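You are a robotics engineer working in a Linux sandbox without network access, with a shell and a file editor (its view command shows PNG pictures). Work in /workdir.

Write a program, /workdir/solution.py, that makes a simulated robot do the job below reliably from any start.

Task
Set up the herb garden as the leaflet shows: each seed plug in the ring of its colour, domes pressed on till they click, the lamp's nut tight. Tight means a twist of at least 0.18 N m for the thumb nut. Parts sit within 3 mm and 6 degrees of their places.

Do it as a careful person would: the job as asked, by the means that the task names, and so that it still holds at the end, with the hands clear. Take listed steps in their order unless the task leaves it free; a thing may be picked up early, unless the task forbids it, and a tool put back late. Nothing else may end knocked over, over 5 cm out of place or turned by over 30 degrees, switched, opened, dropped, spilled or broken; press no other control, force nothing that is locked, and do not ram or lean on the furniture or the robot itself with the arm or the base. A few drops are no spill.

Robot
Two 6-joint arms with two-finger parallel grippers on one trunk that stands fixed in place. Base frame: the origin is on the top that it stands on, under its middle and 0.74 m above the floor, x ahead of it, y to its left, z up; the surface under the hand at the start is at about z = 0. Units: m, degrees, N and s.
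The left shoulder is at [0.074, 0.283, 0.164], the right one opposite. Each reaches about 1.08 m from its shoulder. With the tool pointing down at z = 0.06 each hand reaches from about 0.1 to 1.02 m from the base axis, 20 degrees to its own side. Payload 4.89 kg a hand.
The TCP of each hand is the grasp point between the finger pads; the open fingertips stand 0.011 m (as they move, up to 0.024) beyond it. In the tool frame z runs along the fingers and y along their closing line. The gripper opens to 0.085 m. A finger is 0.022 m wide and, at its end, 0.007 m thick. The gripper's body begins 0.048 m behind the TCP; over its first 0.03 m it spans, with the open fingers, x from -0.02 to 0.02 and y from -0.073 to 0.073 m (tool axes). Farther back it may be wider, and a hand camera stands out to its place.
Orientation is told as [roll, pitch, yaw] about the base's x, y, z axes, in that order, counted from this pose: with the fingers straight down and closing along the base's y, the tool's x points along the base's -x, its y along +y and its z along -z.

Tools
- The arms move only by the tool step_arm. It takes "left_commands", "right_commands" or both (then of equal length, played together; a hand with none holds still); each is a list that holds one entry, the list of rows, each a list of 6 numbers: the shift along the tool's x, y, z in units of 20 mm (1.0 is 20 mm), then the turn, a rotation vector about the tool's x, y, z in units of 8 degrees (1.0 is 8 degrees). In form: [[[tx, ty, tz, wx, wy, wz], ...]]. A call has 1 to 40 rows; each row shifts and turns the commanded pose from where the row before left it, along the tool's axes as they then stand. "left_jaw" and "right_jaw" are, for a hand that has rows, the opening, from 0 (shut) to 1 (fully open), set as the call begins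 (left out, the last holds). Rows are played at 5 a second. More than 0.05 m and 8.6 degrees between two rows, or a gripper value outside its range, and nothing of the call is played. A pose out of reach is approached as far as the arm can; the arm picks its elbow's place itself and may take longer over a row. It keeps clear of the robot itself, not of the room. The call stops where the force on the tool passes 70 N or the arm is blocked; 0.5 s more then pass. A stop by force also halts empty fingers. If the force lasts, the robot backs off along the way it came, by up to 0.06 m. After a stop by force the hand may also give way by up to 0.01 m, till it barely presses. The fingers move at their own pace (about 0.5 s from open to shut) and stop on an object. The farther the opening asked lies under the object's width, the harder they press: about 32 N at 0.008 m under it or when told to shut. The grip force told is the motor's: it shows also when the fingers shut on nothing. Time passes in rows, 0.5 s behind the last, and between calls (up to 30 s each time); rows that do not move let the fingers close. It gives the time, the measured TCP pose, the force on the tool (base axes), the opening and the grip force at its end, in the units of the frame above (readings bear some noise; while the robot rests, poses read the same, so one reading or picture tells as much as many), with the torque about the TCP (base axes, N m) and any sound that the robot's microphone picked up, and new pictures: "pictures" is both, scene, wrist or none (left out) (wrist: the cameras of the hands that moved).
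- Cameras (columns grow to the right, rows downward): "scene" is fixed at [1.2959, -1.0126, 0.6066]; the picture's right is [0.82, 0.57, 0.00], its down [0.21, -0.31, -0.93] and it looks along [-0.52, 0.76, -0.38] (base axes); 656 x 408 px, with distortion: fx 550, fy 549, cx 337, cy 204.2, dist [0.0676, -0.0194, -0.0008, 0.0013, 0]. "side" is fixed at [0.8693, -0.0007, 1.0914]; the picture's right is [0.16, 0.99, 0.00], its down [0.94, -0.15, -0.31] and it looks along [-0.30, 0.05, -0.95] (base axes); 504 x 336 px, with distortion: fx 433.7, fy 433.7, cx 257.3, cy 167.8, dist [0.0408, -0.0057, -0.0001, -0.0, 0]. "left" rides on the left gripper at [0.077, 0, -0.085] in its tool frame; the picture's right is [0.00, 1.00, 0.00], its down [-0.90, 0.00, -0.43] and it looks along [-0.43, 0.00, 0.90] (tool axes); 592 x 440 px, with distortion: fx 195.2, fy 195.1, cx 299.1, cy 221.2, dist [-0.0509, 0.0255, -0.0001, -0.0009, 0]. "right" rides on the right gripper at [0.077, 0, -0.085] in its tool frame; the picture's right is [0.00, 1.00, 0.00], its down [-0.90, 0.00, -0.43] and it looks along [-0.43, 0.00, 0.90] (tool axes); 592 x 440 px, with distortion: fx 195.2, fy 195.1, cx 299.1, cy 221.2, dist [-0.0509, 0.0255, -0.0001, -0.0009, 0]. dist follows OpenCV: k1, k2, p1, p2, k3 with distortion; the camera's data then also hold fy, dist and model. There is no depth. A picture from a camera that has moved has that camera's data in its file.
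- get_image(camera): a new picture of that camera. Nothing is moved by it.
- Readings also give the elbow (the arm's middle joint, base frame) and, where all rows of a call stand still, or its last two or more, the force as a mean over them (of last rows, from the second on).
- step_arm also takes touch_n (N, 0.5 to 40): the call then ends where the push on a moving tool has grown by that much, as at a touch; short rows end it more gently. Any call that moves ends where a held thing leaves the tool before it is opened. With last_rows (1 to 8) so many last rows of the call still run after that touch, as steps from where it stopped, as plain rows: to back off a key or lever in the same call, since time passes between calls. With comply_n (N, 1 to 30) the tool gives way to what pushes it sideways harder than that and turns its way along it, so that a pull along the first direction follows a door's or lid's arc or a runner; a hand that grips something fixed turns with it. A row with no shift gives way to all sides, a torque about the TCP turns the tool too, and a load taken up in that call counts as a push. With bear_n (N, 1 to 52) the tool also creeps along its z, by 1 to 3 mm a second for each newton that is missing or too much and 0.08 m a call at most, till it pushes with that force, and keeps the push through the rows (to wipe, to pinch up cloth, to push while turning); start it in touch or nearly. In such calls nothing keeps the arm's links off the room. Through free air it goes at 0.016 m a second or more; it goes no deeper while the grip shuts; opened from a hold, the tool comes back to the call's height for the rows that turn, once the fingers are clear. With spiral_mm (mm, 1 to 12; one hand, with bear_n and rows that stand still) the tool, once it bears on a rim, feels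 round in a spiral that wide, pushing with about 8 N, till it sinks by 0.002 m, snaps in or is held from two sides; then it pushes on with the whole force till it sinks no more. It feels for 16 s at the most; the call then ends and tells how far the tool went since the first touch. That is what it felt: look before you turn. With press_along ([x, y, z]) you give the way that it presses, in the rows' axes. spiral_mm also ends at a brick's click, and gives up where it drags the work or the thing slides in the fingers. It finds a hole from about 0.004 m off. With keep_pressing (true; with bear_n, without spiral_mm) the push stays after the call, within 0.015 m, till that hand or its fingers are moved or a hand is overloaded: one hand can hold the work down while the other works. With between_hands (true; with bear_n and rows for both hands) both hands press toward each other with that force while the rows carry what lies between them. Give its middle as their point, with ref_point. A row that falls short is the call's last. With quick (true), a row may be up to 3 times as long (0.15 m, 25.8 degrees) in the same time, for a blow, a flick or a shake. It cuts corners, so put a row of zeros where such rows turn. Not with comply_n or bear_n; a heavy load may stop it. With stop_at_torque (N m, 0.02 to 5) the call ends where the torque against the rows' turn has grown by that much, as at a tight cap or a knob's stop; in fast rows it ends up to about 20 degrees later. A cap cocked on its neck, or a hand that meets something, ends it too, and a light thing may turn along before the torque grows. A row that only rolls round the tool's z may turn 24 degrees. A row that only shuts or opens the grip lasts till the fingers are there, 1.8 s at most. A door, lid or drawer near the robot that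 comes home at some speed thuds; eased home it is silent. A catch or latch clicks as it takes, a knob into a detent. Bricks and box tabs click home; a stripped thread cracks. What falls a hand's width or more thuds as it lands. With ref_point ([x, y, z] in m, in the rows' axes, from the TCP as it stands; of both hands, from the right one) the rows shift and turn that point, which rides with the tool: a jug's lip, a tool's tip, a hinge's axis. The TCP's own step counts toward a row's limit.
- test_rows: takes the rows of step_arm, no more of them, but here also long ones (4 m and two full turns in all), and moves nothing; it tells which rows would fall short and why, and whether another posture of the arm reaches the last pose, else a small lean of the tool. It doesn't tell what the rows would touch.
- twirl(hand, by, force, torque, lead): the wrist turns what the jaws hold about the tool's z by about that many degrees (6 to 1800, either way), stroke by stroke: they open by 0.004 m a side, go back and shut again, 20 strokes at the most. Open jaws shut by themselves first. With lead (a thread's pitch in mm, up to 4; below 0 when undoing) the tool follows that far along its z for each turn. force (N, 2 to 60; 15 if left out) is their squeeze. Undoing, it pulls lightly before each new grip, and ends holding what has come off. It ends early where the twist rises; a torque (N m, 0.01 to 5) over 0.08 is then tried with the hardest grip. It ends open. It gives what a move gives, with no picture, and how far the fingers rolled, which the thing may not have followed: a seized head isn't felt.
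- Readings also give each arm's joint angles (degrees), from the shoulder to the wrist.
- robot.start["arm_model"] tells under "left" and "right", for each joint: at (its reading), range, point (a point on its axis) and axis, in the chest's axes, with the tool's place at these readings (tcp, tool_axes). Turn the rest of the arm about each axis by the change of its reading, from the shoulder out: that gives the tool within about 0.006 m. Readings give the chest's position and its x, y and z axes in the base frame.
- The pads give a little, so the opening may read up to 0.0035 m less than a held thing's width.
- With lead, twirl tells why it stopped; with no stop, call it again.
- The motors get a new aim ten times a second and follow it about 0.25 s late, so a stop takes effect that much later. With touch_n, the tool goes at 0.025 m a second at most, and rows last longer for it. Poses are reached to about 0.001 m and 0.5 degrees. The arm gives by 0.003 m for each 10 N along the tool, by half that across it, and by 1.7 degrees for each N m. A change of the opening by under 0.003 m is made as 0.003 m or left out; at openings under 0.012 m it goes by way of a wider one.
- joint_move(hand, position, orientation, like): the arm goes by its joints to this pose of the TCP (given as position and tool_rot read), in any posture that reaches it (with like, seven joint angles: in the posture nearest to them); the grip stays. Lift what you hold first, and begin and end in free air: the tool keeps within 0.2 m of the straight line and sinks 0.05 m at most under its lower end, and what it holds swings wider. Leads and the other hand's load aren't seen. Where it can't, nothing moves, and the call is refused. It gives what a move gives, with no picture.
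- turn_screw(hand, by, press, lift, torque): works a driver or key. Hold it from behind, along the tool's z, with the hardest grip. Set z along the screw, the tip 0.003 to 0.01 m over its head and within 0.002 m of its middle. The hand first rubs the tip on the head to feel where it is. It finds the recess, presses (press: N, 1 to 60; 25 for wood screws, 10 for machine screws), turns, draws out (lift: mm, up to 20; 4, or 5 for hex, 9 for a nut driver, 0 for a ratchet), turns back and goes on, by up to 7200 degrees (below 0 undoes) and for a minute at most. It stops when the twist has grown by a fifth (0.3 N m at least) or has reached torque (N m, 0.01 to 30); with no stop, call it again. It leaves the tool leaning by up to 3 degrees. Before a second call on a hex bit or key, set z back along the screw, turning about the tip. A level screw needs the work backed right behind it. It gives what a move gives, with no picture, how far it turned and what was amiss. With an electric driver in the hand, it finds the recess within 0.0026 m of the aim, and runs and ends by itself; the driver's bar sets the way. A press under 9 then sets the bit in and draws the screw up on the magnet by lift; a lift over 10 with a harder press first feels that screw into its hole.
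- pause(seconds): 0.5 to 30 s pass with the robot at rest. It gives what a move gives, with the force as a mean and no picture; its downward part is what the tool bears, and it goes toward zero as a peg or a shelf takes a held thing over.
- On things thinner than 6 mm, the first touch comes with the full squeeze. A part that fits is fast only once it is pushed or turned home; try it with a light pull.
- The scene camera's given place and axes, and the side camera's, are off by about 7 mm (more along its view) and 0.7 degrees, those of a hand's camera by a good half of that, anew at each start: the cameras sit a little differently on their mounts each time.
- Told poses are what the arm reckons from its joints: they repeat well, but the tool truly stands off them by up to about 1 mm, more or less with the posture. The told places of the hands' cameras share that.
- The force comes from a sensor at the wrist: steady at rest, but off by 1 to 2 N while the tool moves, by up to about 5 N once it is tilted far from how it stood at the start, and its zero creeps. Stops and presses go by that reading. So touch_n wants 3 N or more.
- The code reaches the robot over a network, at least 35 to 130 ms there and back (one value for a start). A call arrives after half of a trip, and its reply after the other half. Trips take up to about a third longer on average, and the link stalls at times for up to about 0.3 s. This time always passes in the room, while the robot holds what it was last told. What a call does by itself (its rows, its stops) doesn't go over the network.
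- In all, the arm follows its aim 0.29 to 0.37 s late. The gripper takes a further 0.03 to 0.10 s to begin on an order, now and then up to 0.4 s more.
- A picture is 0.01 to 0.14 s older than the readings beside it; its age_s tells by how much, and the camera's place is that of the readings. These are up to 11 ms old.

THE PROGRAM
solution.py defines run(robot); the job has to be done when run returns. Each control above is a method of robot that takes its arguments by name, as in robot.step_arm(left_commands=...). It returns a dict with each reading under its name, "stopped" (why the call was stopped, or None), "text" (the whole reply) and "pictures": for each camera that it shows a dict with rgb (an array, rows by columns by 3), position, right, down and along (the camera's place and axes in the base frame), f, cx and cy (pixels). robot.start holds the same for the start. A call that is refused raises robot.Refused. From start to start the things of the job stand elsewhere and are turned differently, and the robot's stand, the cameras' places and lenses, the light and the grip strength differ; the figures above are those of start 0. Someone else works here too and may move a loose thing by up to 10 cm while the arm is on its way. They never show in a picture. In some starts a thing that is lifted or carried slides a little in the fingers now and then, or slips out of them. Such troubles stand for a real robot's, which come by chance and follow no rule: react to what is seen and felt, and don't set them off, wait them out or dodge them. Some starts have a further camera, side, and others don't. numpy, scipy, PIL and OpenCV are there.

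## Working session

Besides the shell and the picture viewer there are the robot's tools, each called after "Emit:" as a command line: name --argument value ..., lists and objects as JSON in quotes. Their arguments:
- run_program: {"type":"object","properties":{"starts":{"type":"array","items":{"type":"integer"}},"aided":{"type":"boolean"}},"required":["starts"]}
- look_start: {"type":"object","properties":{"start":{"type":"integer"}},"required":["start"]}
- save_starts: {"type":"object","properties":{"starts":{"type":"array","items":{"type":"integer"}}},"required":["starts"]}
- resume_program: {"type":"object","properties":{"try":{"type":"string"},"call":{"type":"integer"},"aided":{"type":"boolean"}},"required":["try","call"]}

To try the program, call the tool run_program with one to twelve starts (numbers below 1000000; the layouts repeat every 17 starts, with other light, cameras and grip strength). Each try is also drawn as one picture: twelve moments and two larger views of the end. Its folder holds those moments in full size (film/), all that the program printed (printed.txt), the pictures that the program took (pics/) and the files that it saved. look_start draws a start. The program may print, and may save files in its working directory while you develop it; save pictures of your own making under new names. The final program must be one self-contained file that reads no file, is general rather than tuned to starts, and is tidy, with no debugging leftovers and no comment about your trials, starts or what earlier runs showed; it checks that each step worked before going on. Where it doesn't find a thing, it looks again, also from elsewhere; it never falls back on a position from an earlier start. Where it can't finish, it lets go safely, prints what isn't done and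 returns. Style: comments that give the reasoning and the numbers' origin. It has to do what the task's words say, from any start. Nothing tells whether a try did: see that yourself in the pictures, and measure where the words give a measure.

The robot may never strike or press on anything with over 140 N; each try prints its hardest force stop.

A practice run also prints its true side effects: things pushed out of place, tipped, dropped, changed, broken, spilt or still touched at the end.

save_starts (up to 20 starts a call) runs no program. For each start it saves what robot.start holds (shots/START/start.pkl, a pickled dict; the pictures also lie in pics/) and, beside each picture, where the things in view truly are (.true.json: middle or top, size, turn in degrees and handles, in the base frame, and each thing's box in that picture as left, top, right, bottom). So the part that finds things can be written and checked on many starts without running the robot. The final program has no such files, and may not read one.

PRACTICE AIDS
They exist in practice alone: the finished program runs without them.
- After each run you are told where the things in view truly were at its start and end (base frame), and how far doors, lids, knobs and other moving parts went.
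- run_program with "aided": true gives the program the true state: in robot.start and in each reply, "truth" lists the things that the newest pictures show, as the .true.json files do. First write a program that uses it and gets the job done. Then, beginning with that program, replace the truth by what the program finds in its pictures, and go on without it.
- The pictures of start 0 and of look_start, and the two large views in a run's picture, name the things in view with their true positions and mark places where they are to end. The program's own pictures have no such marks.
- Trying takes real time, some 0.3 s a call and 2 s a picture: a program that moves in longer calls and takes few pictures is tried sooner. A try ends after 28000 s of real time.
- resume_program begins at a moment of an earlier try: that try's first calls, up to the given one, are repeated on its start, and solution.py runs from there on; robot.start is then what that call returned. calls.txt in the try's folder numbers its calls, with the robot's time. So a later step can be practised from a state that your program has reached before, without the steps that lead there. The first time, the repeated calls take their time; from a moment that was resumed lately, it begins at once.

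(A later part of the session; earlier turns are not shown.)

View /workdir/tmp/a.png

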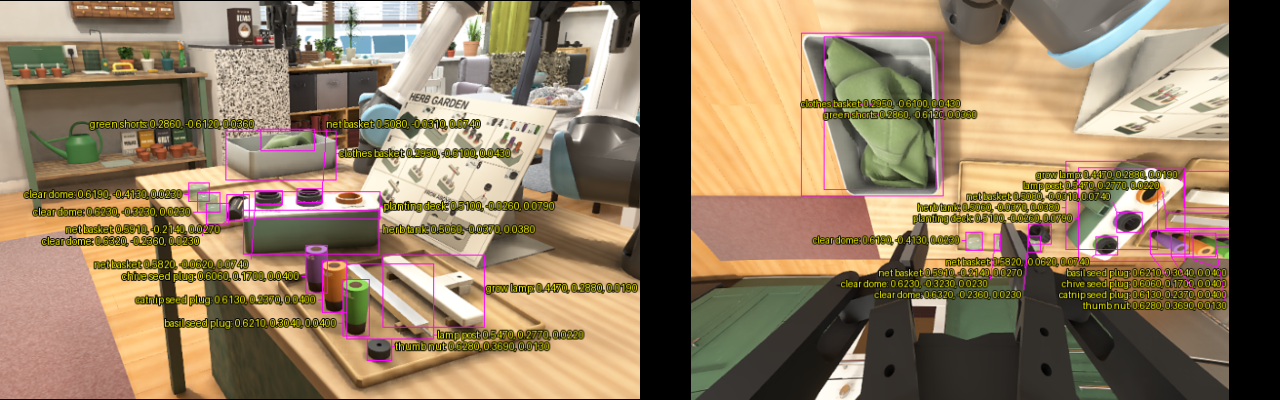

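```bash
cd /workdir && ls && wc -l src/*.py && cat build.sh && cat src/5_task.py
```

```text
__pycache__
build.sh
dev
pics
runs
shots
solution.py
src
start0
tmp
  348 src/1_shapes.py
  449 src/2_vision.py
  226 src/3_arm.py
  161 src/4_plan.py
  682 src/5_task.py
 1866 total
#!/bin/bash
# usage: build.sh [final | extra dev lines]
cd /workdir; cat src/[0-9]_*.py > solution.py
if [ "$1" != final ]; then cat dev/tail.py >> solution.py; echo "$1" >> solution.py; fi
python3 -m py_compile solution.py && wc -l solution.py


# -------------------------------------------------------------------- task

# Places for the TCP from which the table before the robot is searched: first the
# two sides of the tank, where the parts are laid out, then all that is in reach.
SPOTS = [(0.52, -0.34), (0.54, -0.45), (0.52, 0.18), (0.54, 0.29),
         (0.45, 0.23), (0.62, 0.25), (0.62, -0.4), (0.45, -0.38)]
MORE_SPOTS = [(x, y) for x in (0.4, 0.55, 0.7) for y in np.arange(-0.6, 0.61, 0.15)]
SURVEY_HEIGHT = 0.24    # a picture then takes in a whole tray, and the nut is 18 pixels wide

# Where a part lands on a rim, it is tried again this far aside (mm): the fits leave 0.8 mm.
ASIDE = [(0, 0), (0, 0), (0, 1.2), (0, -1.2), (1.2, 0), (-1.2, 0), (0, 2.4), (0, -2.4),
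         (1.2, 1.2), (-1.2, -1.2), (-1.2, 1.2), (1.2, -1.2)]

NEEDED_TWIST = 0.18     # N m, from the task
TRIES = 7               # for each part

# The sheet is taken by its faces, 2 cm under the middle of its top edge.
LEAFLET_HOLD = frame(MM * np.array([0, 138, 246])) @ turn(X, -30) @ DOWN


def camera_over(tool):
    """The tool set back so that the camera looks down on the place where the fingers were."""
    if tool[2, 0] < -0.2:       # leaning with the camera lowermost, it can't look straight down
        return tool
    return shifted(tool, -CAMERA_OFFSET * tool[:3, 0] * (1, 1, 0))


class Gardener:
    """Knows where everything is, and does the leaflet's steps."""

    def __init__(self, robot):
        self.robot = robot
        self.right, self.left = Arm(robot, "right"), Arm(robot, "left")
        self.fixed = []     # the leaflet, which is to be kept clear of
        self.loose = []     # the parts that lie about or are in a hand
        self.built = {}     # the tank and what is on it, by the names in STEPS
        self.laid_out = []          # the parts where they were found, which marks the trays
        self.fallen = set()         # the kinds of which one may have fallen over
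        self.leaflet_home = None    # where the leaflet stood, while it is set aside
        self.last_seen = None       # where the part in hand, or the last one, was seen
        self.clearing = None        # where the deck lay, the first part to be lifted
        self.taken_from = {}        # for each kind, the pose from which one was last lifted

    def others(self, *these):
        """All that stands on the table, but for these."""
        return [thing for thing in (*self.fixed, *self.loose, *self.built.values())
                if thing not in (*these, self.right.load, self.left.load)]

    def partner(self, arm):
        return self.left if arm is self.right else self.right

    def arm_for(self, place):
        return self.left if place[1] > 0.02 else self.right

    def room(self, arm, *without):
        return Room(arm, self.partner(arm), self.others(*without))

    # ---- getting about

    def park(self, arm):
        if np.linalg.norm(arm.tool - arm.parking) > 0.05:
            arm.follow(self.room(arm).route(arm.parking, arm.opening))

    def choose_parking(self):
        """Drawn back, over the garden's height and as far to its own side as the leaflet allows."""
        for arm in (self.right, self.left):
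            wanted = pointing_down((0.35, 0, 0.38) + 0.45 * arm.outward)
            arm.parking = self.room(arm).near(wanted, 0.085)

    def travel(self, arm, goal, opening=None):
        self.park(self.partner(arm))
        arm.follow(self.room(arm).route(goal, opening or arm.opening), opening)

    def look_from(self, arm, tool, opening=None):
        """A picture from this pose, or from as near it as is free."""
        self.travel(arm, self.room(arm).near(tool, opening or arm.opening), opening)
        return arm.look()

    # ---- the leaflet

    def find_leaflet(self):
        """It stands between robot and parts, where the upper arms could lean on it."""
        # High and near, the upper arm stands steep. The picture's long side runs toward the robot.
        for arm, y, yaw in ((self.right, -0.18, 90), (self.left, 0.15, -90), (self.right, 0, 90)):
            view = self.look_from(arm, pointing_down((0.4, y, 0.42), yaw))
            for leaflet in search(LEAFLET, view, [], 0)[:1]:
                self.fixed = [Thing(LEAFLET, upright(leaflet.pose, 0))]
                fit(self.fixed, [view], [], spread(10, 0, 0, 2))
                self.choose_parking()
                return True
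        return False

    def better_place_for_leaflet(self):
        """A pose in which it leaves the shoulders more room over the parts, if they need it."""
        leaflet, tank = self.fixed[0], self.built["tank"]
        tools = [min((part.pose @ hold for hold, _ in holds(part)), key=lambda tool: tool[2, 2],
                     default=pointing_down(part.middle)) for part in self.loose]
        tools += [pointing_down((*spot, SURVEY_HEIGHT)) for spot in SPOTS if self.missing()]
        reaches = [(self.arm_for(tool[:3, 3]), tool) for tool in tools]
        reaches += [(arm, pointing_down(carry(tank.pose, MM * np.array([x, 0, 125]))))
                    for x in RINGS.values() for arm in (self.right, self.left)]
        balls = [arm.skeleton(joints) for arm, tool in reaches for up in (0, 0.1)
                 if (joints := arm.solve(shifted(tool, up * Z))) is not None]
        centres, radii = (np.concatenate(column) for column in zip(*balls))
        low = (centres[:, 0] < 0.4) & (centres[:, 2] < 0.4)

        def room_left(thing):
            # Over 4 cm is as good as any, and of such places the nearest is the best.
            room = (cdist(centres[low], thing.points).min(1) - radii[low]).min()
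            return min(room, 0.04) - 0.01 * np.linalg.norm(thing.middle - leaflet.middle)

        # It goes farther forward than it stands only when it is known what lies there.
        farthest = leaflet.points[:, 0].max() if self.missing() else 0.35
        places = [Thing(LEAFLET, frame((x, y, 0)) @ turn(Z, 90))
                  for x in np.arange(0.25, farthest, 0.008) for y in np.arange(-0.08, 0.09, 0.01)]
        # The trays' rims stand up to 35 mm beyond the parts in them.
        taken = self.others(leaflet) + self.laid_out
        best = next((place for place in sorted(places, key=room_left, reverse=True)
                     if all(gap(place, thing, 0.05) > 0.045 for thing in taken)), leaflet)
        return best.pose if room_left(leaflet) < min(0.02, room_left(best) - 0.006) else None

    def carry_leaflet(self, goal):
        """Take the leaflet by its top edge, lift it over the trays' rims and stand it here."""
        arm, leaflet = self.right, self.fixed[0]
        self.fixed.append(Thing(LEAFLET, goal))
        self.choose_parking()
        self.fixed.pop()
        hold, back = leaflet.pose @ LEAFLET_HOLD, frame(-0.075 * Z)
        self.travel(arm, hold @ back, 0.05)
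        try:
            arm.play(line(arm.aim, hold, pace=0.005), touch_n=4)
            if not arm.stopped:
                arm.wait(4, opening=0)
            if not 1.5 * MM < arm.opening < 6 * MM:     # the sheet is 3 mm thick
                raise Mishap("the fingers did not close on the leaflet")
            arm.follow(line(arm.aim, shifted(hold, 0.02 * Z), pace=0.006))
            arm.follow(line(arm.aim, shifted(goal @ LEAFLET_HOLD, 0.02 * Z), pace=0.012))
            arm.lower(0.025)
        finally:
            leaflet.pose = upright(arm.tool @ np.linalg.inv(LEAFLET_HOLD), 0)
            arm.let_go(0.05)
            arm.follow(line(arm.aim, arm.aim @ back))

    def shift_leaflet(self, goal):
        for _ in range(TRIES):
            if self.find_leaflet():
                if abs(self.fixed[0].points - carry(goal, LEAFLET.points)).max() < 0.012:
                    return
                try:
                    self.carry_leaflet(goal)
                except Mishap as trouble:
                    print(f"The leaflet has to be taken again: {trouble}.")
        raise Mishap("the leaflet could not be moved")

    def make_room(self):
        """Move the leaflet if that helps; tell whether it was moved."""
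        if not self.fixed or (place := self.better_place_for_leaflet()) is None:
            return False
        if self.leaflet_home is None:
            self.leaflet_home = self.fixed[0].pose
        self.shift_leaflet(place)
        return True

    # ---- finding things

    def calibrate(self, arm):
        """Find how the camera sits, from four views of the tank, which stands level on the table.

        Half a turn of the wrist tells the camera's place, near and far views
        its tilt, and the shifts along the tank its turn.
        """
        tank, views = self.built["tank"], []
        arm.camera.mount = arm.camera.told
        for yaw, along, height in ((80, 0.05, 0.27), (70, -0.04, 0.13),
                                   (-100, 0.04, 0.13), (-90, -0.05, 0.27)):
            place = carry(tank.pose, (along, 0, height))
            views.append(self.look_from(arm, pointing_down(place, yaw)))
            if fit([tank], views, self.others(tank), spread(15, 0, 0, 3), (12, 7, 4, 2, 2),
                   camera=arm.camera) < 0.45:
                raise Mishap("the tank is not where it was seen")
        # Only the socket tells its back from its front.
        about = Thing(TANK, tank.pose @ turn(Z, 180))
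        if sum(agreement([about], view, []) - agreement([tank], view, []) for view in views) > 0:
            tank.pose = about.pose
            fit([tank], views, self.others(tank), spread(3, 0, 0, 1), camera=arm.camera)

    def find_tank(self):
        for spot in sorted(MORE_SPOTS, key=lambda spot: np.hypot(spot[0] - 0.56, spot[1])):
            try:
                self.built.clear()
                view = self.look_from(self.arm_for(spot), pointing_down((*spot, 0.3), 80))
                for tank in search(TANK, view, self.others(), 0)[:1]:
                    self.built["tank"] = Thing(TANK, upright(tank.pose, 0))
                    self.calibrate(self.right)
                    self.calibrate(self.left)
                    return
            except Mishap as trouble:
                print(f"Looking again: {trouble}.")
        raise Mishap("the tank was not found")

    def missing(self):
        known = collections.Counter(thing.kind for thing in (*self.loose, *self.built.values()))
        return [kind for kind, count in KIT.items() if known[kind] < count]

    def forget_moved(self, view):
        """Strike off the loose parts that this view should show and doesn't; return them."""
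        gone = [thing for thing in self.loose if in_plain_sight(thing, view, self.others(thing))
                and fit([replace(thing)], [view], self.others(thing), spread(3, 2, 1, 3)) < 0.45]
        self.loose = [thing for thing in self.loose if thing not in gone]
        return gone

    def take_stock(self, views):
        """Add the missing parts that the last view shows and an earlier one bears out."""
        self.forget_moved(views[-1])
        for kind in self.missing() if len(views) > 1 else ():
            others, borne_out = self.others(), []
            for thing in search(kind, views[-1], others, TRAY, kind in self.fallen):
                earlier = [view for view in views[:-1] if in_plain_sight(thing, view, others)]
                if earlier:
                    latest = [*earlier[-2:], views[-1]]
                    if kind in self.fallen & {DECK, POST}:
                        fit_propped(thing, latest, others)
                    thing.sure = fit([thing], latest, others, spread(5, 5, 1, 3))
                    # Parts mostly lie as they were laid out, which decides where looks don't.
                    usual = abs(thing.tilt - kind.rests[0][1]) < 20
                    borne_out += [(thing.sure + 0.12 * usual, thing)] if thing.sure > 0.6 else []
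            for _, thing in sorted(borne_out, key=lambda pair: -pair[0]):
                # Where two things claim one place, the one that is clearly better borne out stays.
                # The tank, though, is hollow.
                rivals = [other for other in self.others() if gap(thing, other) < -4 * MM
                          and (kind, other.kind) != (DECK, TANK)]
                if kind in self.missing() and all(rival in self.loose and rival.kind is not kind
                                                  and rival.sure < thing.sure - 0.1
                                                  for rival in rivals):
                    self.loose = [other for other in self.loose if other not in rivals] + [thing]

    def survey(self, spots, done):
        """Look down from one spot after another till done() holds."""
        views = []
        for spot in spots:
            if done():
                return
            try:
                tool = pointing_down((*spot, SURVEY_HEIGHT))
                views.append(self.look_from(self.arm_for(spot), tool, 0.085))
                self.take_stock(views)
            except Mishap as trouble:
                print(f"Looking from elsewhere: {trouble}.")

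    def look_around(self, place):
        """Search for what is missing round this place: things are moved by 10 cm at most."""
        self.fallen.update(self.missing())
        spots = [place[:2] + (0.04 + x, y) for x, y in ((0, -0.04), (0, 0.04), (-0.08, 0.1),
                                                        (-0.08, -0.1), (0.08, -0.1), (0.08, 0.1))]
        self.survey(spots, lambda: not self.missing())

    def find(self, kind):
        """The loose parts of this kind; the whole table is searched if none is known."""
        def known():
            return [thing for thing in self.loose if thing.kind is kind]

        near = self.right.tool[:2, 3] if self.last_seen is None else self.last_seen[:2]
        if not known():
            self.fallen.add(kind)
        self.survey(sorted(MORE_SPOTS, key=lambda spot: np.linalg.norm(spot - near)), known)
        if not known():
            raise Mishap(f"no {kind.name} was found")
        return known()

    def follow_garden(self, view):
        """Fit the tank, with all that is on it, to this view; False if it isn't there."""
        garden = list(self.built.values())
        trial = [replace(thing) for thing in garden]
        if fit(trial, [view], self.others(*garden), spread(3, 0, 0, 1)) < 0.4:
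            return False
        for thing, fitted in zip(garden, trial):
            thing.pose = fitted.pose
        return True

    def find_garden(self, arm):
        """Find the tank again from above, within 12 cm and 30 degrees; tell if it was moved."""
< truncated lines 306-396 >
...f.room(arm, part) for arm in (self.right, self.left)]
        for along in (0.03, -0.06, 0.09, 0) if "deck" in self.built else ():
            place = carry(self.clearing, along * X)[:2]
            ways = [way for way in ways_to_lie(kind, kind.rests[:2], place, TRAY)
                    if self.on_bare_tray(way)
                    and all(gap(way, thing) > 0.015 for thing in self.others(part))]
            costs = [min(room.best_grasp(way, seat)[0] for room in rooms) for way in ways]
            for (cost, way), room in itertools.product(
                    sorted(zip(costs, ways), key=lambda pair: pair[0]), rooms):
                grasp = room.best_grasp(part, way.pose, any_holds)[1] if np.isfinite(cost) else None
                if self.can_get_to(grasp, part):
                    self.take(part, grasp)
                    _, spin = room.best_seat(kind, grasp.hold, way.pose, grasp.width + SPARE,
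                                             grasp.arm.tool)
                    self.put_down(grasp.arm, way.pose @ turn(Z, spin))
                    return True
        return False

    def put_down(self, arm, pose):
        tool = pose @ np.linalg.inv(arm.grasp)
        self.travel(arm, self.room(arm).near(tool, arm.opening))
        arm.follow(line(arm.aim, shifted(tool, 0.015 * Z)))
        arm.lower(0.025)
        arm.let_go(arm.opening + SPARE)

    def take(self, part, grasp):
        """Measure the part from close by and shut the fingers on it."""
        kind, arm, opening, views = part.kind, grasp.arm, grasp.width + SPARE, []
        self.last_seen = part.middle
        part.missed += (grasp.hold,)    # till it is in the fingers

        def over(clearance):
            tool = part.pose @ grasp.hold
            return shifted(tool, (part.top + clearance - hand(tool, opening).foot) * Z)

        # One picture from over the part and one from the last moment, since it may get moved.
        for close in (False, True):
            if close:
                self.travel(arm, over(8 * MM))
                views.append(arm.look())
            else:
                views.append(self.look_from(arm, camera_over(over(0.06)), opening))
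            for moved in self.forget_moved(views[-1]):
                self.look_around(moved.middle)
                raise Mishap(f"the {moved.kind.name} was not where it had been seen")
            if self.measure(part, views) < 0.3:
                self.loose.remove(part)
                self.look_around(part.middle)
                raise Mishap(f"the {kind.name} does not look as it should")

        arm.settle(over(8 * MM))
        height = (part.pose @ grasp.hold)[2, 3]
        arm.lower(arm.aim[2, 3] - height)
        if arm.tool[2, 3] > height + 3 * MM:
            raise Mishap(f"the fingers met something on the way to the {kind.name}")
        arm.wait(4, opening=grasp.width - kind.squeeze * MM)
        if arm.empty:
            raise Mishap(f"the fingers did not close on the {kind.name}")
        # The pads have drawn the part to their middle and turned it flat to them.
        held = relative(arm.tool, part.pose)
        grip = carry(held, grasp.hold[:3, 3])
        way = held[:3, :3] @ grasp.hold[:3, 1]
        arm.load, arm.grasp = part, twist(np.r_[-grip[1] * Y, np.cross(way, Y)], grip) @ held
        self.taken_from[kind], part.missed = part.pose, ()
        if self.clearing is None:
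            self.clearing = part.pose

    def measure_load(self, arm, view):
        """See how the part sits in the fingers: it may have slid or swung between the pads."""
        part = arm.load
        about = arm.tool @ frame(carry(arm.grasp, MM * np.array(part.kind.grip)))
        doubt = np.r_[MM * np.array([0.5, 0.3, 0.8]), np.radians([0.4, 0.8, 0.4])]

        def trial(slide, swing):
            amounts = np.r_[MM * slide, 0, np.radians(swing), 0]
            guess = Thing(part.kind, twist(amounts, about[:3, 3], about[:3, :3]) @ part.pose)
            sure = fit([guess], [view], self.others(), doubt, (3, 2, 2), about)
            # It takes clear evidence that the part has moved, and the more the farther.
            moved = np.linalg.norm(slide) + abs(swing)
            return sure - 0.08 * bool(moved) - 0.005 * moved, guess.pose

        trials = [trial(0 * Z, 0)]
        if trials[0][0] < 0.85:
            # It slides up or down, as the hand stands now or stood before.
            down = unit(-arm.tool[2, :3] * (1, 0, 1))
            ways = [down] if angle(down, Z) < 20 else [down, Z]
            slides = [0 * Z] + [far * way for far in (-9, -6, -3, 3, 6, 9) for way in ways]
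            trials += [trial(slide, swing) for slide in slides for swing in range(-12, 13, 2)]
        part.pose = view.load.pose = max(trials, key=lambda pair: pair[0])[1]
        arm.grasp = relative(arm.tool, part.pose)

    def place(self, arm, support, offset):
        """Set the held part into its seat and return that; the part stays in the fingers."""
        part, kind = arm.load, arm.load.kind
        asides, views, confirmed = list(ASIDE), [], False

        def over(clearance, aside=(0, 0)):
            place = frame(MM * np.array([*aside, kind.entry + clearance]))
            return seat @ place @ turn(Z, spin) @ np.linalg.inv(arm.grasp)

        def height():
            return (part.pose[2, 3] - seat[2, 3]) / MM

        for _ in range(2 * len(ASIDE) + 8):
            # As in picking, one picture is from over the seat and one from the last moment.
            if views:
                self.travel(arm, over(6))
                views.append(arm.look())
            else:
                seat = self.seat(kind, support, offset)
                cost, spin = self.room(arm).best_seat(kind, np.linalg.inv(arm.grasp), seat,
                                                      arm.opening + SPARE, arm.tool)
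                if np.isinf(cost):
                    raise Mishap(f"the {kind.name} can't be set as it is held")
                views = [self.look_from(arm, camera_over(over(25)))]
            self.measure_load(arm, views[-1])
            if not self.follow_garden(views[-1]) and not confirmed:
                confirmed, views = not self.find_garden(arm), []
                continue
            seat = self.seat(kind, support, offset, views)
            if len(views) == 1:
                continue
            arm.settle(over(6, asides.pop(0)))
            lowest = over(-kind.entry - 5)[2, 3]
            if kind.slides:     # fingertips that bear on a narrow rim can jam on it as they open
                lowest = support.top + 2.5 * MM + arm.tips_below
            # 6 N stays under the 7 N that move the tank, and is enough to slip off a bevel.
            borne = arm.sink(lowest, 6)
            # Once it is well inside a socket, it is only friction that holds it up.
            if borne and kind.socket and kind.play < height() < kind.entry - 8:
                borne = arm.sink(lowest, 15)
            if (borne or kind.slides) and height() < kind.play:
                return seat @ turn(Z, spin)
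            if not arm.draw_out(over(6)[2, 3]):
                # Pulling harder would lift the garden. A post straightens once it is let go.
                if kind.socket:
                    arm.let_go(arm.opening + SPARE)
                    self.touch_top(arm, part)
                    arm.press(25)
                    arm.rise(0.025)
                return seat @ turn(Z, spin)
            if not asides:
                break
            views = []      # the miss may have nudged the garden
        raise Mishap(f"the {kind.name} does not go in")

    @property
    def clicked(self):
        return self.right.clicked or self.left.clicked

    def click(self, arm):
        """Press harder and harder till the dome clicks, which takes 5 to 45 N."""
        for force in (12, 22, 32, 42, 52):
            if not self.clicked:
                arm.press(force)

    def touch_top(self, arm, part):
        """Set the shut fingertips on the part's top; return how far that is above its place."""
        tool = pointing_down((*part.middle[:2], part.top + fingertip(0)), arm.yaw)
        self.travel(arm, shifted(tool, 0.025 * Z))
        arm.wait(4, opening=0)
        if not arm.sink(tool[2, 3] - 0.01, 3):
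            raise Mishap(f"the {part.kind.name} is not to be felt")
        return arm.tool[2, 3] - tool[2, 3]

    def press_dome(self, arm, dome):
        """Press it by its top, should it not have clicked while it was held."""
        if not self.clicked:
            self.touch_top(arm, dome)
            self.click(arm)
        if not self.clicked:
            self.loose.append(dome)     # so that it is lifted and set anew
            raise Mishap("the dome did not click")

    def twirl(self, arm, degrees):
        """Turn the nut on its thread of 1 mm; True once the twist is 40 % over the needed one."""
        arm.read(self.robot.twirl(hand=arm.side, by=degrees, force=15, lead=float(np.sign(degrees)),
                                  torque=1.4 * NEEDED_TWIST))
        return "twist" in (arm.stopped or "")

    def tighten(self, arm, nut):
        """Run the nut down its six turns, and feel that it is the lamp that stopped it."""
        width = NUT.closings[0][1] * MM
        height = nut.foot + MM * (6 + NUT.grip[2] - NUT.reach) + fingertip(width)
        for attempt in range(3):
            # The hold in which it was set will do, unless that is aslant or the nut has slid.
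            grip = pointing_down((*nut.middle[:2], height), arm.yaw)
            off = relative(grip, arm.tool)
            if abs(off[:3, 3]).max() > 3.5 * MM or abs(turn_of(off)).max() > 3:
                arm.let_go(width + SPARE)
                self.travel(arm, shifted(grip, 0.025 * Z))
                arm.lower(0.025)
            if attempt:     # it sits askew on the thread or has not caught
                self.twirl(arm, -360)
                arm.wait(4, opening=0)
                arm.press(6)
            if any(self.twirl(arm, 1800) for _ in range(5)) and self.touch_top(arm, nut) < 3 * MM:
                return
        raise Mishap("the nut did not come tight")

    def sits(self, arm, part, needed):
        """Whether a picture bears out this share of the part's outline in its seat.

        If so, the part gets the measured pose. One that is there scores over 0.7 in a
        good view; an empty ring, which is as dark and round as a basket, up to 0.6.
        """
        for yaw, back in ((0, False), (0, True), (90, True)):
            tool = pointing_down((*part.middle[:2], part.top + 0.05), arm.yaw + yaw)
            view = self.look_from(arm, camera_over(tool) if back else tool, max(arm.opening, 0.04))
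            seen = replace(part)
            sure = fit([seen], [view], self.others(part), spread(1.5, 0, part.kind.wobble, 1),
                       about=part.pose)
            if sure > needed and np.linalg.norm(seen.pose[:3, 3] - part.pose[:3, 3]) < 3.5 * MM:
                part.pose = seen.pose
                return True
        return False

    def free_hands(self):
        """After a mishap: set down what is held where it came from, or look for what fell."""
        for arm in (self.right, self.left):
            part = arm.load
            if part and not arm.empty:
                self.put_down(arm, self.taken_from[part.kind])
            elif part:
                arm.let_go(0.085)
                self.loose.remove(part)
                self.last_seen = part.middle
                self.look_around(part.middle)

    def set_in(self, kind, support, offset):
        """Take up a part of this kind and leave it in its seat: (arm, part)."""
        arm = self.pick(kind, self.seat(kind, support, offset))
        part = arm.load
        seat = self.place(arm, support, offset)
        if kind is DOME:
            self.click(arm)
        if kind is not NUT:     # which is turned in the same hold
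            arm.let_go(arm.opening + SPARE)
        arm.load, part.pose = None, seat
        self.loose.remove(part)
        return arm, part

    def mount(self, name, kind, support, offset):
        """One try at a step. A part that is nowhere else may be in its seat from the try before."""
        arm, part = self.arm_for(support.middle), Thing(kind, self.seat(kind, support, offset))
        if not (kind in self.missing() and self.sits(arm, part, 0.68)):
            arm, part = self.set_in(kind, support, offset)
        self.built[name] = part
        try:
            if kind is NUT:
                self.tighten(arm, part)
            if not self.sits(arm, part, 0.5):       # less will do, as it was felt to go in
                self.find_garden(arm)
                raise Mishap(f"the {name} is not to be seen in its seat")
            if kind is DOME:
                self.press_dome(arm, part)
        except Mishap:
            del self.built[name]
            raise

    def prepare(self):
        self.find_leaflet()
        self.find_tank()
        self.find_leaflet()     # now with a calibrated camera
        # The leaflet may bar some views at first, or a part may not lie as usual.
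        for _ in range(2):
            self.survey(SPOTS, lambda: not self.missing())
            self.fallen.update(self.missing())
            self.laid_out = [replace(part) for part in self.loose]
            self.make_room()

    def build(self):
        self.prepare()
        tries = collections.Counter()
        for step in STEPS:
            while left := [job for job in step if job[0] not in self.built]:
                # A plug that has fallen is easier to take once its neighbours are gone.
                name, kind, support, offset = min(left, key=lambda job: job[1] in self.fallen)
                tries[name] += 1
                if tries[name] > TRIES:
                    raise Mishap(f"the {name} could not be fitted")
                try:
                    self.mount(name, kind, self.built[support], offset)
                    self.right.clicked = self.left.clicked = False
                    print(f"Done: {name}.")
                except Mishap as trouble:
                    print(f"The {name} has to be tried again: {trouble}.")
                    self.free_hands()

    def put_leaflet_back(self):
        if self.leaflet_home is not None:
            self.shift_leaflet(self.leaflet_home)

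    def withdraw(self):
        for arm in (self.right, self.left):
            self.park(arm)


def run(robot):
    gardener = Gardener(robot)
    # However the building ends, the hands let go, and the leaflet is put back.
    for stage in (gardener.build, gardener.free_hands, gardener.put_leaflet_back,
                  gardener.withdraw):
        try:
            stage()
        except (Mishap, robot.Refused) as trouble:
            print(f"Gave up: {trouble}.")
    left = [name for step in STEPS for name, *_ in step if name not in gardener.built]
    print(f"Not done: {', '.join(left)}." if left else "The herb garden is set up.")
```

```bash
cd /workdir && cat src/3_arm.py
```

```text
# -------------------------------------------------------------------- arms

class Mishap(Exception):
    """Something did not go as it should; the step may be tried again."""


DOWN = frame(axes=np.diag([-1.0, 1.0, -1.0]))   # the tool at orientation [0, 0, 0]
JOINTS = [0, 1, 3, 4, 5, 6]                     # the third of the seven told angles is no joint
CAMERA_OFFSET = 0.077                           # along the tool's x


def pointing_down(place, yaw=0.0):
    return frame(place) @ turn(Z, yaw) @ DOWN


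def line(start, goal, roll=0.0, pace=0.028):
    """Poses for rows along a straight line, eased at both ends.

    `roll` is the part of the turn that the last joint makes, which decides the
    way round. Easing peaks at 1.5 times the mean, and a row may hold 0.05 m and 8.6 degrees.
    """
    rest = turn_of(relative(start, goal @ turn(Z, -roll)))
    shift = goal[:3, 3] - start[:3, 3]
    count = int(max(np.linalg.norm(shift) / pace, np.linalg.norm(rest + roll * Z) / 5.4)) + 2
    evenly = np.arange(1, count + 1) / count
    return [shifted(start @ turn(rest, share) @ turn(Z, share * roll), share * shift)
            for share in evenly ** 2 * (3 - 2 * evenly)]


class Arm:
    """One arm: its readings, its kinematics, what it holds, and its plain moves."""

    def __init__(self, robot, side):
        start, model = robot.start, robot.start["arm_model"][side]
        chest = frame(start["chest position"], np.transpose(start["chest axes"]))
        self.robot, self.side = robot, side
        self.zero, self.limits = np.array(model["at"])[JOINTS], np.array(model["range"])[JOINTS]
        self.limits[2, 1] -= 5      # before the elbow's limit the arm folds against itself
        self.pivots = carry(chest, np.array(model["point"])[JOINTS])
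        self.axes = np.array(model["axis"])[JOINTS] @ chest[:3, :3].T
        self.home = chest @ frame(model["tcp"], np.transpose(model["tool_axes"]))
        self.roll_sign = np.sign(self.axes[5] @ self.home[:3, 2])
        self.outward = np.sign(self.pivots[0, 1]) * Y
        self.load = None        # the thing in the fingers
        self.grasp = None       # its pose in the tool's frame
        self.asked = 0.085      # the opening that the jaws were last told
        self.clicked = False
        self.read(start)
        self.unloaded = self.force[2]   # what the sensor reads in free air
        self.parking = self.tool
        self.camera = Camera(start["pictures"][side], self.tool)

    def read(self, reply):
        roll_pitch_yaw = Rotation.from_euler("xyz", reply[f"{self.side}_tool_rot"], degrees=True)
        self.tool = frame(reply[f"{self.side}_position"], roll_pitch_yaw.as_matrix()) @ DOWN
        self.aim = self.tool
        self.opening = reply[f"{self.side}_width"]
        self.force = np.array(reply[f"{self.side}_ft_force"])
        self.stopped = reply.get("stopped")
        self.clicked |= any(line.startswith("heard") and ("snap" in line or "click" in line)
                            for line in reply.get("text", "").splitlines())
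        if self.load:
            self.load.pose = self.tool @ self.grasp

    def forward(self, joints):
        """The tool's pose at these joint angles, and each joint's pivot and axis."""
        motion, pivots, axes = np.eye(4), [], []
        for pivot, axis, change in zip(self.pivots, self.axes, np.radians(joints - self.zero)):
            pivots.append(carry(motion, pivot))
            axes.append(motion[:3, :3] @ axis)
            motion = motion @ twist(np.r_[0, 0, 0, axis * change], pivot)
        return motion @ self.home, np.array(pivots), np.array(axes)

    def solve(self, tool):
        """The joint angles for this pose in the arm's usual posture, or None if it has none."""
        joints, change = self.zero.copy(), relative(self.home, tool)
        joints[5] += self.roll_sign * np.degrees(np.arctan2(change[1, 0] - change[0, 1],
                                                            change[0, 0] + change[1, 1]))
        for _ in range(20):
            reached, pivots, axes = self.forward(joints)
            error = np.r_[tool[:3, 3] - reached[:3, 3],
                          np.radians(turn_of(tool @ np.linalg.inv(reached)))]
            if abs(error).max() < 1e-4:
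                joints[5] = (joints[5] + 180) % 360 - 180
                inside = (joints > self.limits[:, 0] + 3) & (joints < self.limits[:, 1] - 3)
                return joints if inside.all() else None
            rates = np.c_[np.cross(axes, reached[:3, 3] - pivots), axes].T
            step = np.linalg.solve(rates.T @ rates + 1e-4 * np.eye(6), rates.T @ error)
            joints += np.degrees(step / max(1, abs(step).max() / 0.5))
        return None

    def wrist(self, tool):
        """The last joint's angle in this pose; mid-range if the pose is at the edge of reach."""
        joints = self.solve(tool)
        return 0.0 if joints is None else joints[5]

    def skeleton(self, joints):
        """The arm as a chain of balls, from the shoulder to the gripper's body: centres and radii.

        The upper arm stands beside the base, on its inner side, and the housing of
        the shoulder farther still. That swings forward when the arm swings out, so
        the arc along which it has come must be free as well.
        """
        tool, pivots, axes = self.forward(joints)
        elbow = pivots[2] + axes[1] * ((pivots[1] - pivots[2]) @ axes[1])
        housing = pivots[1] + 0.05 * unit(pivots[1] - pivots[0])
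        arc = [pivots[0] + carry(turn(Z, -self.outward[1] * swing), housing - pivots[0])
               for swing in range(6, 50, 6)]
        # The wrist turns three right angles, and at each a housing sticks out backward.
        wrist = [pivots[3], pivots[4], pivots[4] + axes[4] * ((pivots[5] - pivots[4]) @ axes[4]),
                 carry(tool, -0.15 * Z)]
        caps = [corner + 0.02 * unit(corner - after) for corner, after in itertools.pairwise(wrist)]
        corners = [housing, pivots[1], elbow, pivots[2], *wrist]
        links = [np.linspace(a, b, 2 + int(np.linalg.norm(b - a) / 0.02))
                 for a, b in itertools.pairwise(corners)]
        centres = np.vstack([arc, *links, caps])
        return centres, np.where(np.arange(len(centres)) < len(arc) + len(links[0]), 0.07, 0.052)

    def play(self, poses, opening=None, **options):
        """One call of step_arm through these poses. Raises if the load is gone afterwards."""
        steps = [relative(a, b) for a, b in itertools.pairwise([self.aim, *poses])]
        rows = [np.r_[step[:3, 3] / 0.02, turn_of(step) / 8].tolist() for step in steps]
        options[f"{self.side}_commands"] = [rows]
        if opening is not None:
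            self.asked = float(np.clip(opening, 0, 0.085))
            options[f"{self.side}_jaw"] = self.asked / 0.085
        self.read(self.robot.step_arm(**options))
        if not self.stopped:
            # Rows go on from the last aim, which the arm reaches in steps of 1 mm and 0.5 degrees.
            off = relative(self.tool, poses[-1])
            shift, spin = off[:3, 3].clip(-0.55 * MM, 0.55 * MM), turn_of(off).clip(-0.3, 0.3)
            self.aim = self.tool @ twist(np.r_[shift, np.radians(spin)], np.zeros(3))
        if self.load and self.empty:
            raise Mishap(f"the {self.load.kind.name} is not in the fingers")

    @property
    def empty(self):
        return self.opening < self.asked + 2 * MM

    @property
    def yaw(self):
        return heading(self.tool @ DOWN)

    @property
    def tips_below(self):
        """How far under the TCP the lower corner of the fingertips is; they are 22 mm wide."""
        return 11 * MM * abs(self.tool[2, 0]) - fingertip(self.opening) * self.tool[2, 2]

    def wait(self, rows=2, **options):
        self.play([self.aim] * rows, **options)

    def follow(self, poses, opening=None):
        """Go through these poses in free air."""
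        for first in range(0, len(poses), 40):
            self.play(poses[first:first + 40], opening)
            if self.stopped and "left the tool" in self.stopped:
                # The fingers get time to shut. If they still hold the load, it was only a jolt.
                self.wait()
                rest = poses[first:]
                distances = [np.linalg.norm(relative(self.tool, pose) - np.eye(4)) for pose in rest]
                nearest = int(np.argmin(distances))
                return self.follow(line(self.tool, rest[nearest]) + rest[nearest + 1:], opening)
            if self.stopped:
                raise Mishap(f"the {self.side} arm was stopped: {self.stopped}")
        if np.linalg.norm(self.force) > 18:     # well over the sensor's 5 N and any load's weight
            raise Mishap(f"the {self.side} hand has met something")
        self.unloaded = self.force[2]

    def settle(self, goal):
        """Go a short way to this pose, and again if a push before has left the aim elsewhere."""
        for _ in range(3):
            off = relative(self.aim, goal)
            if abs(off[:3, 3]).max() < 0.15 * MM and abs(turn_of(off)).max() < 0.1:
                return
            self.follow(line(self.aim, goal, pace=0.012) + [goal])

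    def rise(self, height):
        self.follow(line(self.aim, shifted(self.aim, height * Z), pace=0.02))

    def draw_out(self, height):
        """Lift the TCP to this height; False if the load is wedged. The garden weighs some 12 N."""
        for _ in range(4):
            goal = shifted(self.aim, (height - self.aim[2, 3]) * Z)
            self.play(line(self.aim, goal, pace=0.005), touch_n=7)
            if not self.stopped:
                return True
            # The end of a push reads like the start of a pull, but only a pull lasts.
            self.wait()
            if self.force[2] - self.unloaded < -4:
                break
        return False

    def lower(self, depth):
        """Go straight down till something is touched; rows of 2.5 mm end it gently."""
        count = min(40, int(depth / 0.0025) + 1)
        self.play([shifted(self.aim, -Z * depth * (row + 1) / count) for row in range(count)],
                  touch_n=4)

    def sink(self, lowest, force):
        """Go down till the load rests on something; False if nothing bears it above that height."""
        for _ in range(15):
            if self.tool[2, 3] < lowest + MM:
                break
            self.lower(self.aim[2, 3] - lowest)
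            if not self.stopped:
                break
            # A scrape along a guide ends the feeling move too, but gives way to a steady push.
            touched = self.tool[2, 3]
            self.press(force)
            if touched - self.tool[2, 3] < 1.2 * MM and self.force[2] - self.unloaded > force / 2:
                return True
        return False

    def press(self, force):
        self.wait(3, bear_n=float(np.clip(force + self.unloaded, 1, 52)),
                  press_along=(-Z @ self.tool[:3, :3]).tolist())

    def let_go(self, opening):
        self.load = None
        self.wait(3, opening=opening)

    def look(self):
        picture = self.robot.get_image(camera=self.side)["pictures"][self.side]
        return View(picture, self.camera, self.tool, self.opening, self.load)
```

```bash
cd /workdir && cat src/4_plan.py
```

```text
# ---------------------------------------------------------------- planning

TRAY = 5 * MM       # the floor of the trays, over the table
SPARE = 10 * MM     # the jaws open this much wider than a part


@dataclass
class Grasp:
    arm: Arm
    hold: np.ndarray    # the tool's pose in the part's frame
    width: float


def holds(part, leans=None):
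    """The ways to take this part as it lies: the tool's pose in its frame, and the width."""
    kind, standing = part.kind, part.tilt < 45 or part.kind is DECK
    leans = leans or (kind.leans if standing else ASLANT)
    for lean, (way, width) in itertools.product(leans, kind.closings):
        axes = np.c_[np.cross(way, -Z), way, -Z] @ turn(Y, lean)[:3, :3]
        # A leaning fingertip, 22 mm wide, reaches lowest with its corner.
        # Across a part's axis, 7 mm beyond it give the pads enough to bear on.
        slant = np.radians(abs(lean))
        depth = (kind.reach - 11 * np.sin(slant)) / np.cos(slant) if standing and slant < 1 else 7
        beyond = MM * depth - fingertip(width * MM)
        tool = part.pose @ frame(MM * np.array(kind.grip) + beyond * axes[:, 2], axes)
        short = min(part.foot, TRAY) + 1.5 * MM - hand(tool, width * MM).foot
        if angle(tool[:3, 2], -Z) < 66 and abs(tool[2, 1]) < 0.12 and short < 10 * MM:
            yield relative(part.pose, shifted(tool, max(short, 0) * Z)), width * MM


def any_holds(part):
    """Holds that will do to move the part, though not to fit it.

    Among them are pinches from straight above: (turn from across the part, place on it, width).
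    """
    if part.kind is POST:
        # Near its middle it hangs level, and the diagonal's width allows for any roll.
        pinches = [(0, height, 26) for height in (102, 75, 130, 50)]
    else:
        yield from holds(part, range(-150, 151, 15))
        # A plug rolls till it meets something, which may leave only its foot or its ends free.
        lying_plug = part.kind in PLUGS.values() and 45 < part.tilt < 135
        pinches = [(0, 24, 32.6), (90, 35, 70)] if lying_plug else []
    along = heading(part.pose @ turn(Y, -90))
    for (yaw, height, width), half in itertools.product(pinches, (0, 180)):
        place = carry(part.pose, height * MM * Z) + (fingertip(width * MM) - 5 * MM) * Z
        yield relative(part.pose, pointing_down(place, along + yaw + half)), width * MM


class Room:
    """What stands in one arm's way: these things, and the other arm where it parks."""

    def __init__(self, arm, other, things):
        self.arm, self.costs = arm, {}
        self.things = [*things, hand(other.parking, 0.085)]
        points = np.vstack([thing.points for thing in self.things])
        centres, radii = other.skeleton(other.solve(other.parking))
        self.centres, self.radii = np.vstack([points, centres]), np.r_[np.zeros(len(points)), radii]

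    def for_links(self, joints):
        """How much room the arm's links have; none if the arm can't get there."""
        if joints is None:
            return -np.inf
        centres, radii = self.arm.skeleton(joints)
        return (cdist(centres, self.centres) - radii[:, None] - self.radii).min()

    def cost(self, tool, opening):
        """How little this pose of the hand is to be liked; infinite if it can't be had.

        One unit is 30 degrees of lean, or a thing 7 mm from the hand.
        """
        key = (*(tool.ravel() * 2000).round(), opening)
        if key not in self.costs:
            self.costs[key] = np.inf
            joints, above = self.arm.solve(tool), self.arm.solve(shifted(tool, 0.07 * Z))
            if (links := min(self.for_links(joints), self.for_links(above))) > 5 * MM:
                gaps = np.array([gap(hand(tool, opening), thing, 0.015) for thing in self.things])
                if (gaps > MM).all():
                    self.costs[key] = (angle(tool[:3, 2], -Z) / 30 + abs(joints[5]) / 400
                                       + 2 * ramp(gaps, 0.015, 0).sum() + 3 * ramp(links, 0.03, 0))
        return self.costs[key]

    def best_seat(self, kind, hold, seat, opening, coming_from):
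        """Of the turns about z in which the part fits its seat, the best: (cost, turn)."""
        wrist, options = self.arm.wrist(coming_from), [(np.inf, 0)]
        for spin in kind.spins:
            home = seat @ turn(Z, spin) @ hold
            tool = shifted(home, kind.play * MM * Z)
            if hand(home, opening).foot > TRAY and np.isfinite(cost := self.cost(tool, opening)):
                # From the tank's back the camera sees socket and stud; from the front it doesn't.
                blind = 0 if kind.round else 1 - tool[:3, 0] @ seat[:3, 1]
                options.append((cost + blind + abs(self.arm.wrist(tool) - wrist) / 400, spin))
        return min(options)

    def best_grasp(self, part, seat, ways=holds):
        """The best way for this arm to take the part so that it can also set it: (cost, grasp)."""
        def like_a_miss(hold):
            # Something unseen may stand in the way of a hold that has failed, and of those near it.
            return sum(2 * ramp(min(angle(hold[:3, 1], sign * miss[:3, 1]) for sign in (1, -1))
                                + angle(hold[:3, 2], miss[:3, 2]), 45, 0) for miss in part.missed)

        options = [(self.cost(part.pose @ hold, width + SPARE) + like_a_miss(hold), hold, width)
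                   for hold, width in ways(part)]
        least, best = np.inf, None
        for cost, hold, width in sorted(options, key=lambda option: option[0]):
            if cost >= least:
                break
            cost += self.best_seat(part.kind, hold, seat, width + SPARE, part.pose @ hold)[0]
            if cost < least:
                least, best = cost, Grasp(self.arm, hold, width)
        # Other things being equal, the part goes to the arm on its side.
        return least + 4 * abs(part.middle[1] - self.arm.pivots[0, 1]), best

    def is_free(self, tool, opening, links=0.012):
        """Whether the arm can pass through this pose with room to spare.

        Hand and load stay above 9 cm, which clears any part that stands where none is known.
        """
        arm, joints = self.arm, self.arm.solve(tool)
        movers = [hand(tool, opening)]
        if arm.load:
            movers.append(Thing(arm.load.kind, tool @ arm.grasp))
        return (min(mover.foot for mover in movers) > 0.09 and self.for_links(joints) > links
                and all(gap(a, b) > 0.016 for a in movers for b in self.things))

    def near(self, tool, opening):
        """The free pose nearest to this one: higher, or where the arm swings or stretches less."""
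        back = unit((self.arm.pivots[0] - tool[:3, 3]) * (1, 1, 0))
        ways = itertools.product(np.arange(0, 0.35, 0.015), np.arange(0, 0.26, 0.025),
                                 (-self.arm.outward, back))
        for up, aside, way in sorted(ways, key=lambda way: way[0] + 1.5 * way[1]):
            pose = shifted(tool, up * Z + aside * way)
            if self.is_free(pose, opening):
                return pose
        raise Mishap(f"the {self.arm.side} arm can't get there")

    def route(self, goal, opening):
        """Rows to the goal: up, across at the lowest height that is free, and down."""
        arm = self.arm
        # Where an end of the way is tight for the links, the way need not be wider.
        links = min(0.012, *(self.for_links(joints) - 0.002 for pose in (arm.tool, goal)
                             if (joints := arm.solve(pose)) is not None), 1)
        start, end = arm.tool, goal
        low, high = sorted((start[2, 3], end[2, 3]))
        for height in high + 0.015 * np.arange(int((low - high) / 0.015), 27):
            # An end of the way stays lower where the arm can't stretch any higher.
            start, end = (raised if self.for_links(arm.solve(raised)) > links else pose
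                          for pose in (start, end)
                          for raised in [shifted(pose, max(height - pose[2, 3], 0) * Z)])
            if height < high or (first := arm.solve(start)) is None:
                continue
            if (last := arm.solve(end)) is None:
                continue
            across = line(start, end, arm.roll_sign * (last[5] - first[5]))
            if all(self.is_free(pose, opening, links) for pose in (end, start, *across)):
                up = line(arm.tool, start) if start[2, 3] > arm.tool[2, 3] + 1e-6 else []
                down = line(end, goal) if end[2, 3] > goal[2, 3] + 1e-6 else []
                return up + across + down + [goal]
        raise Mishap(f"the {arm.side} arm finds no free way")
```

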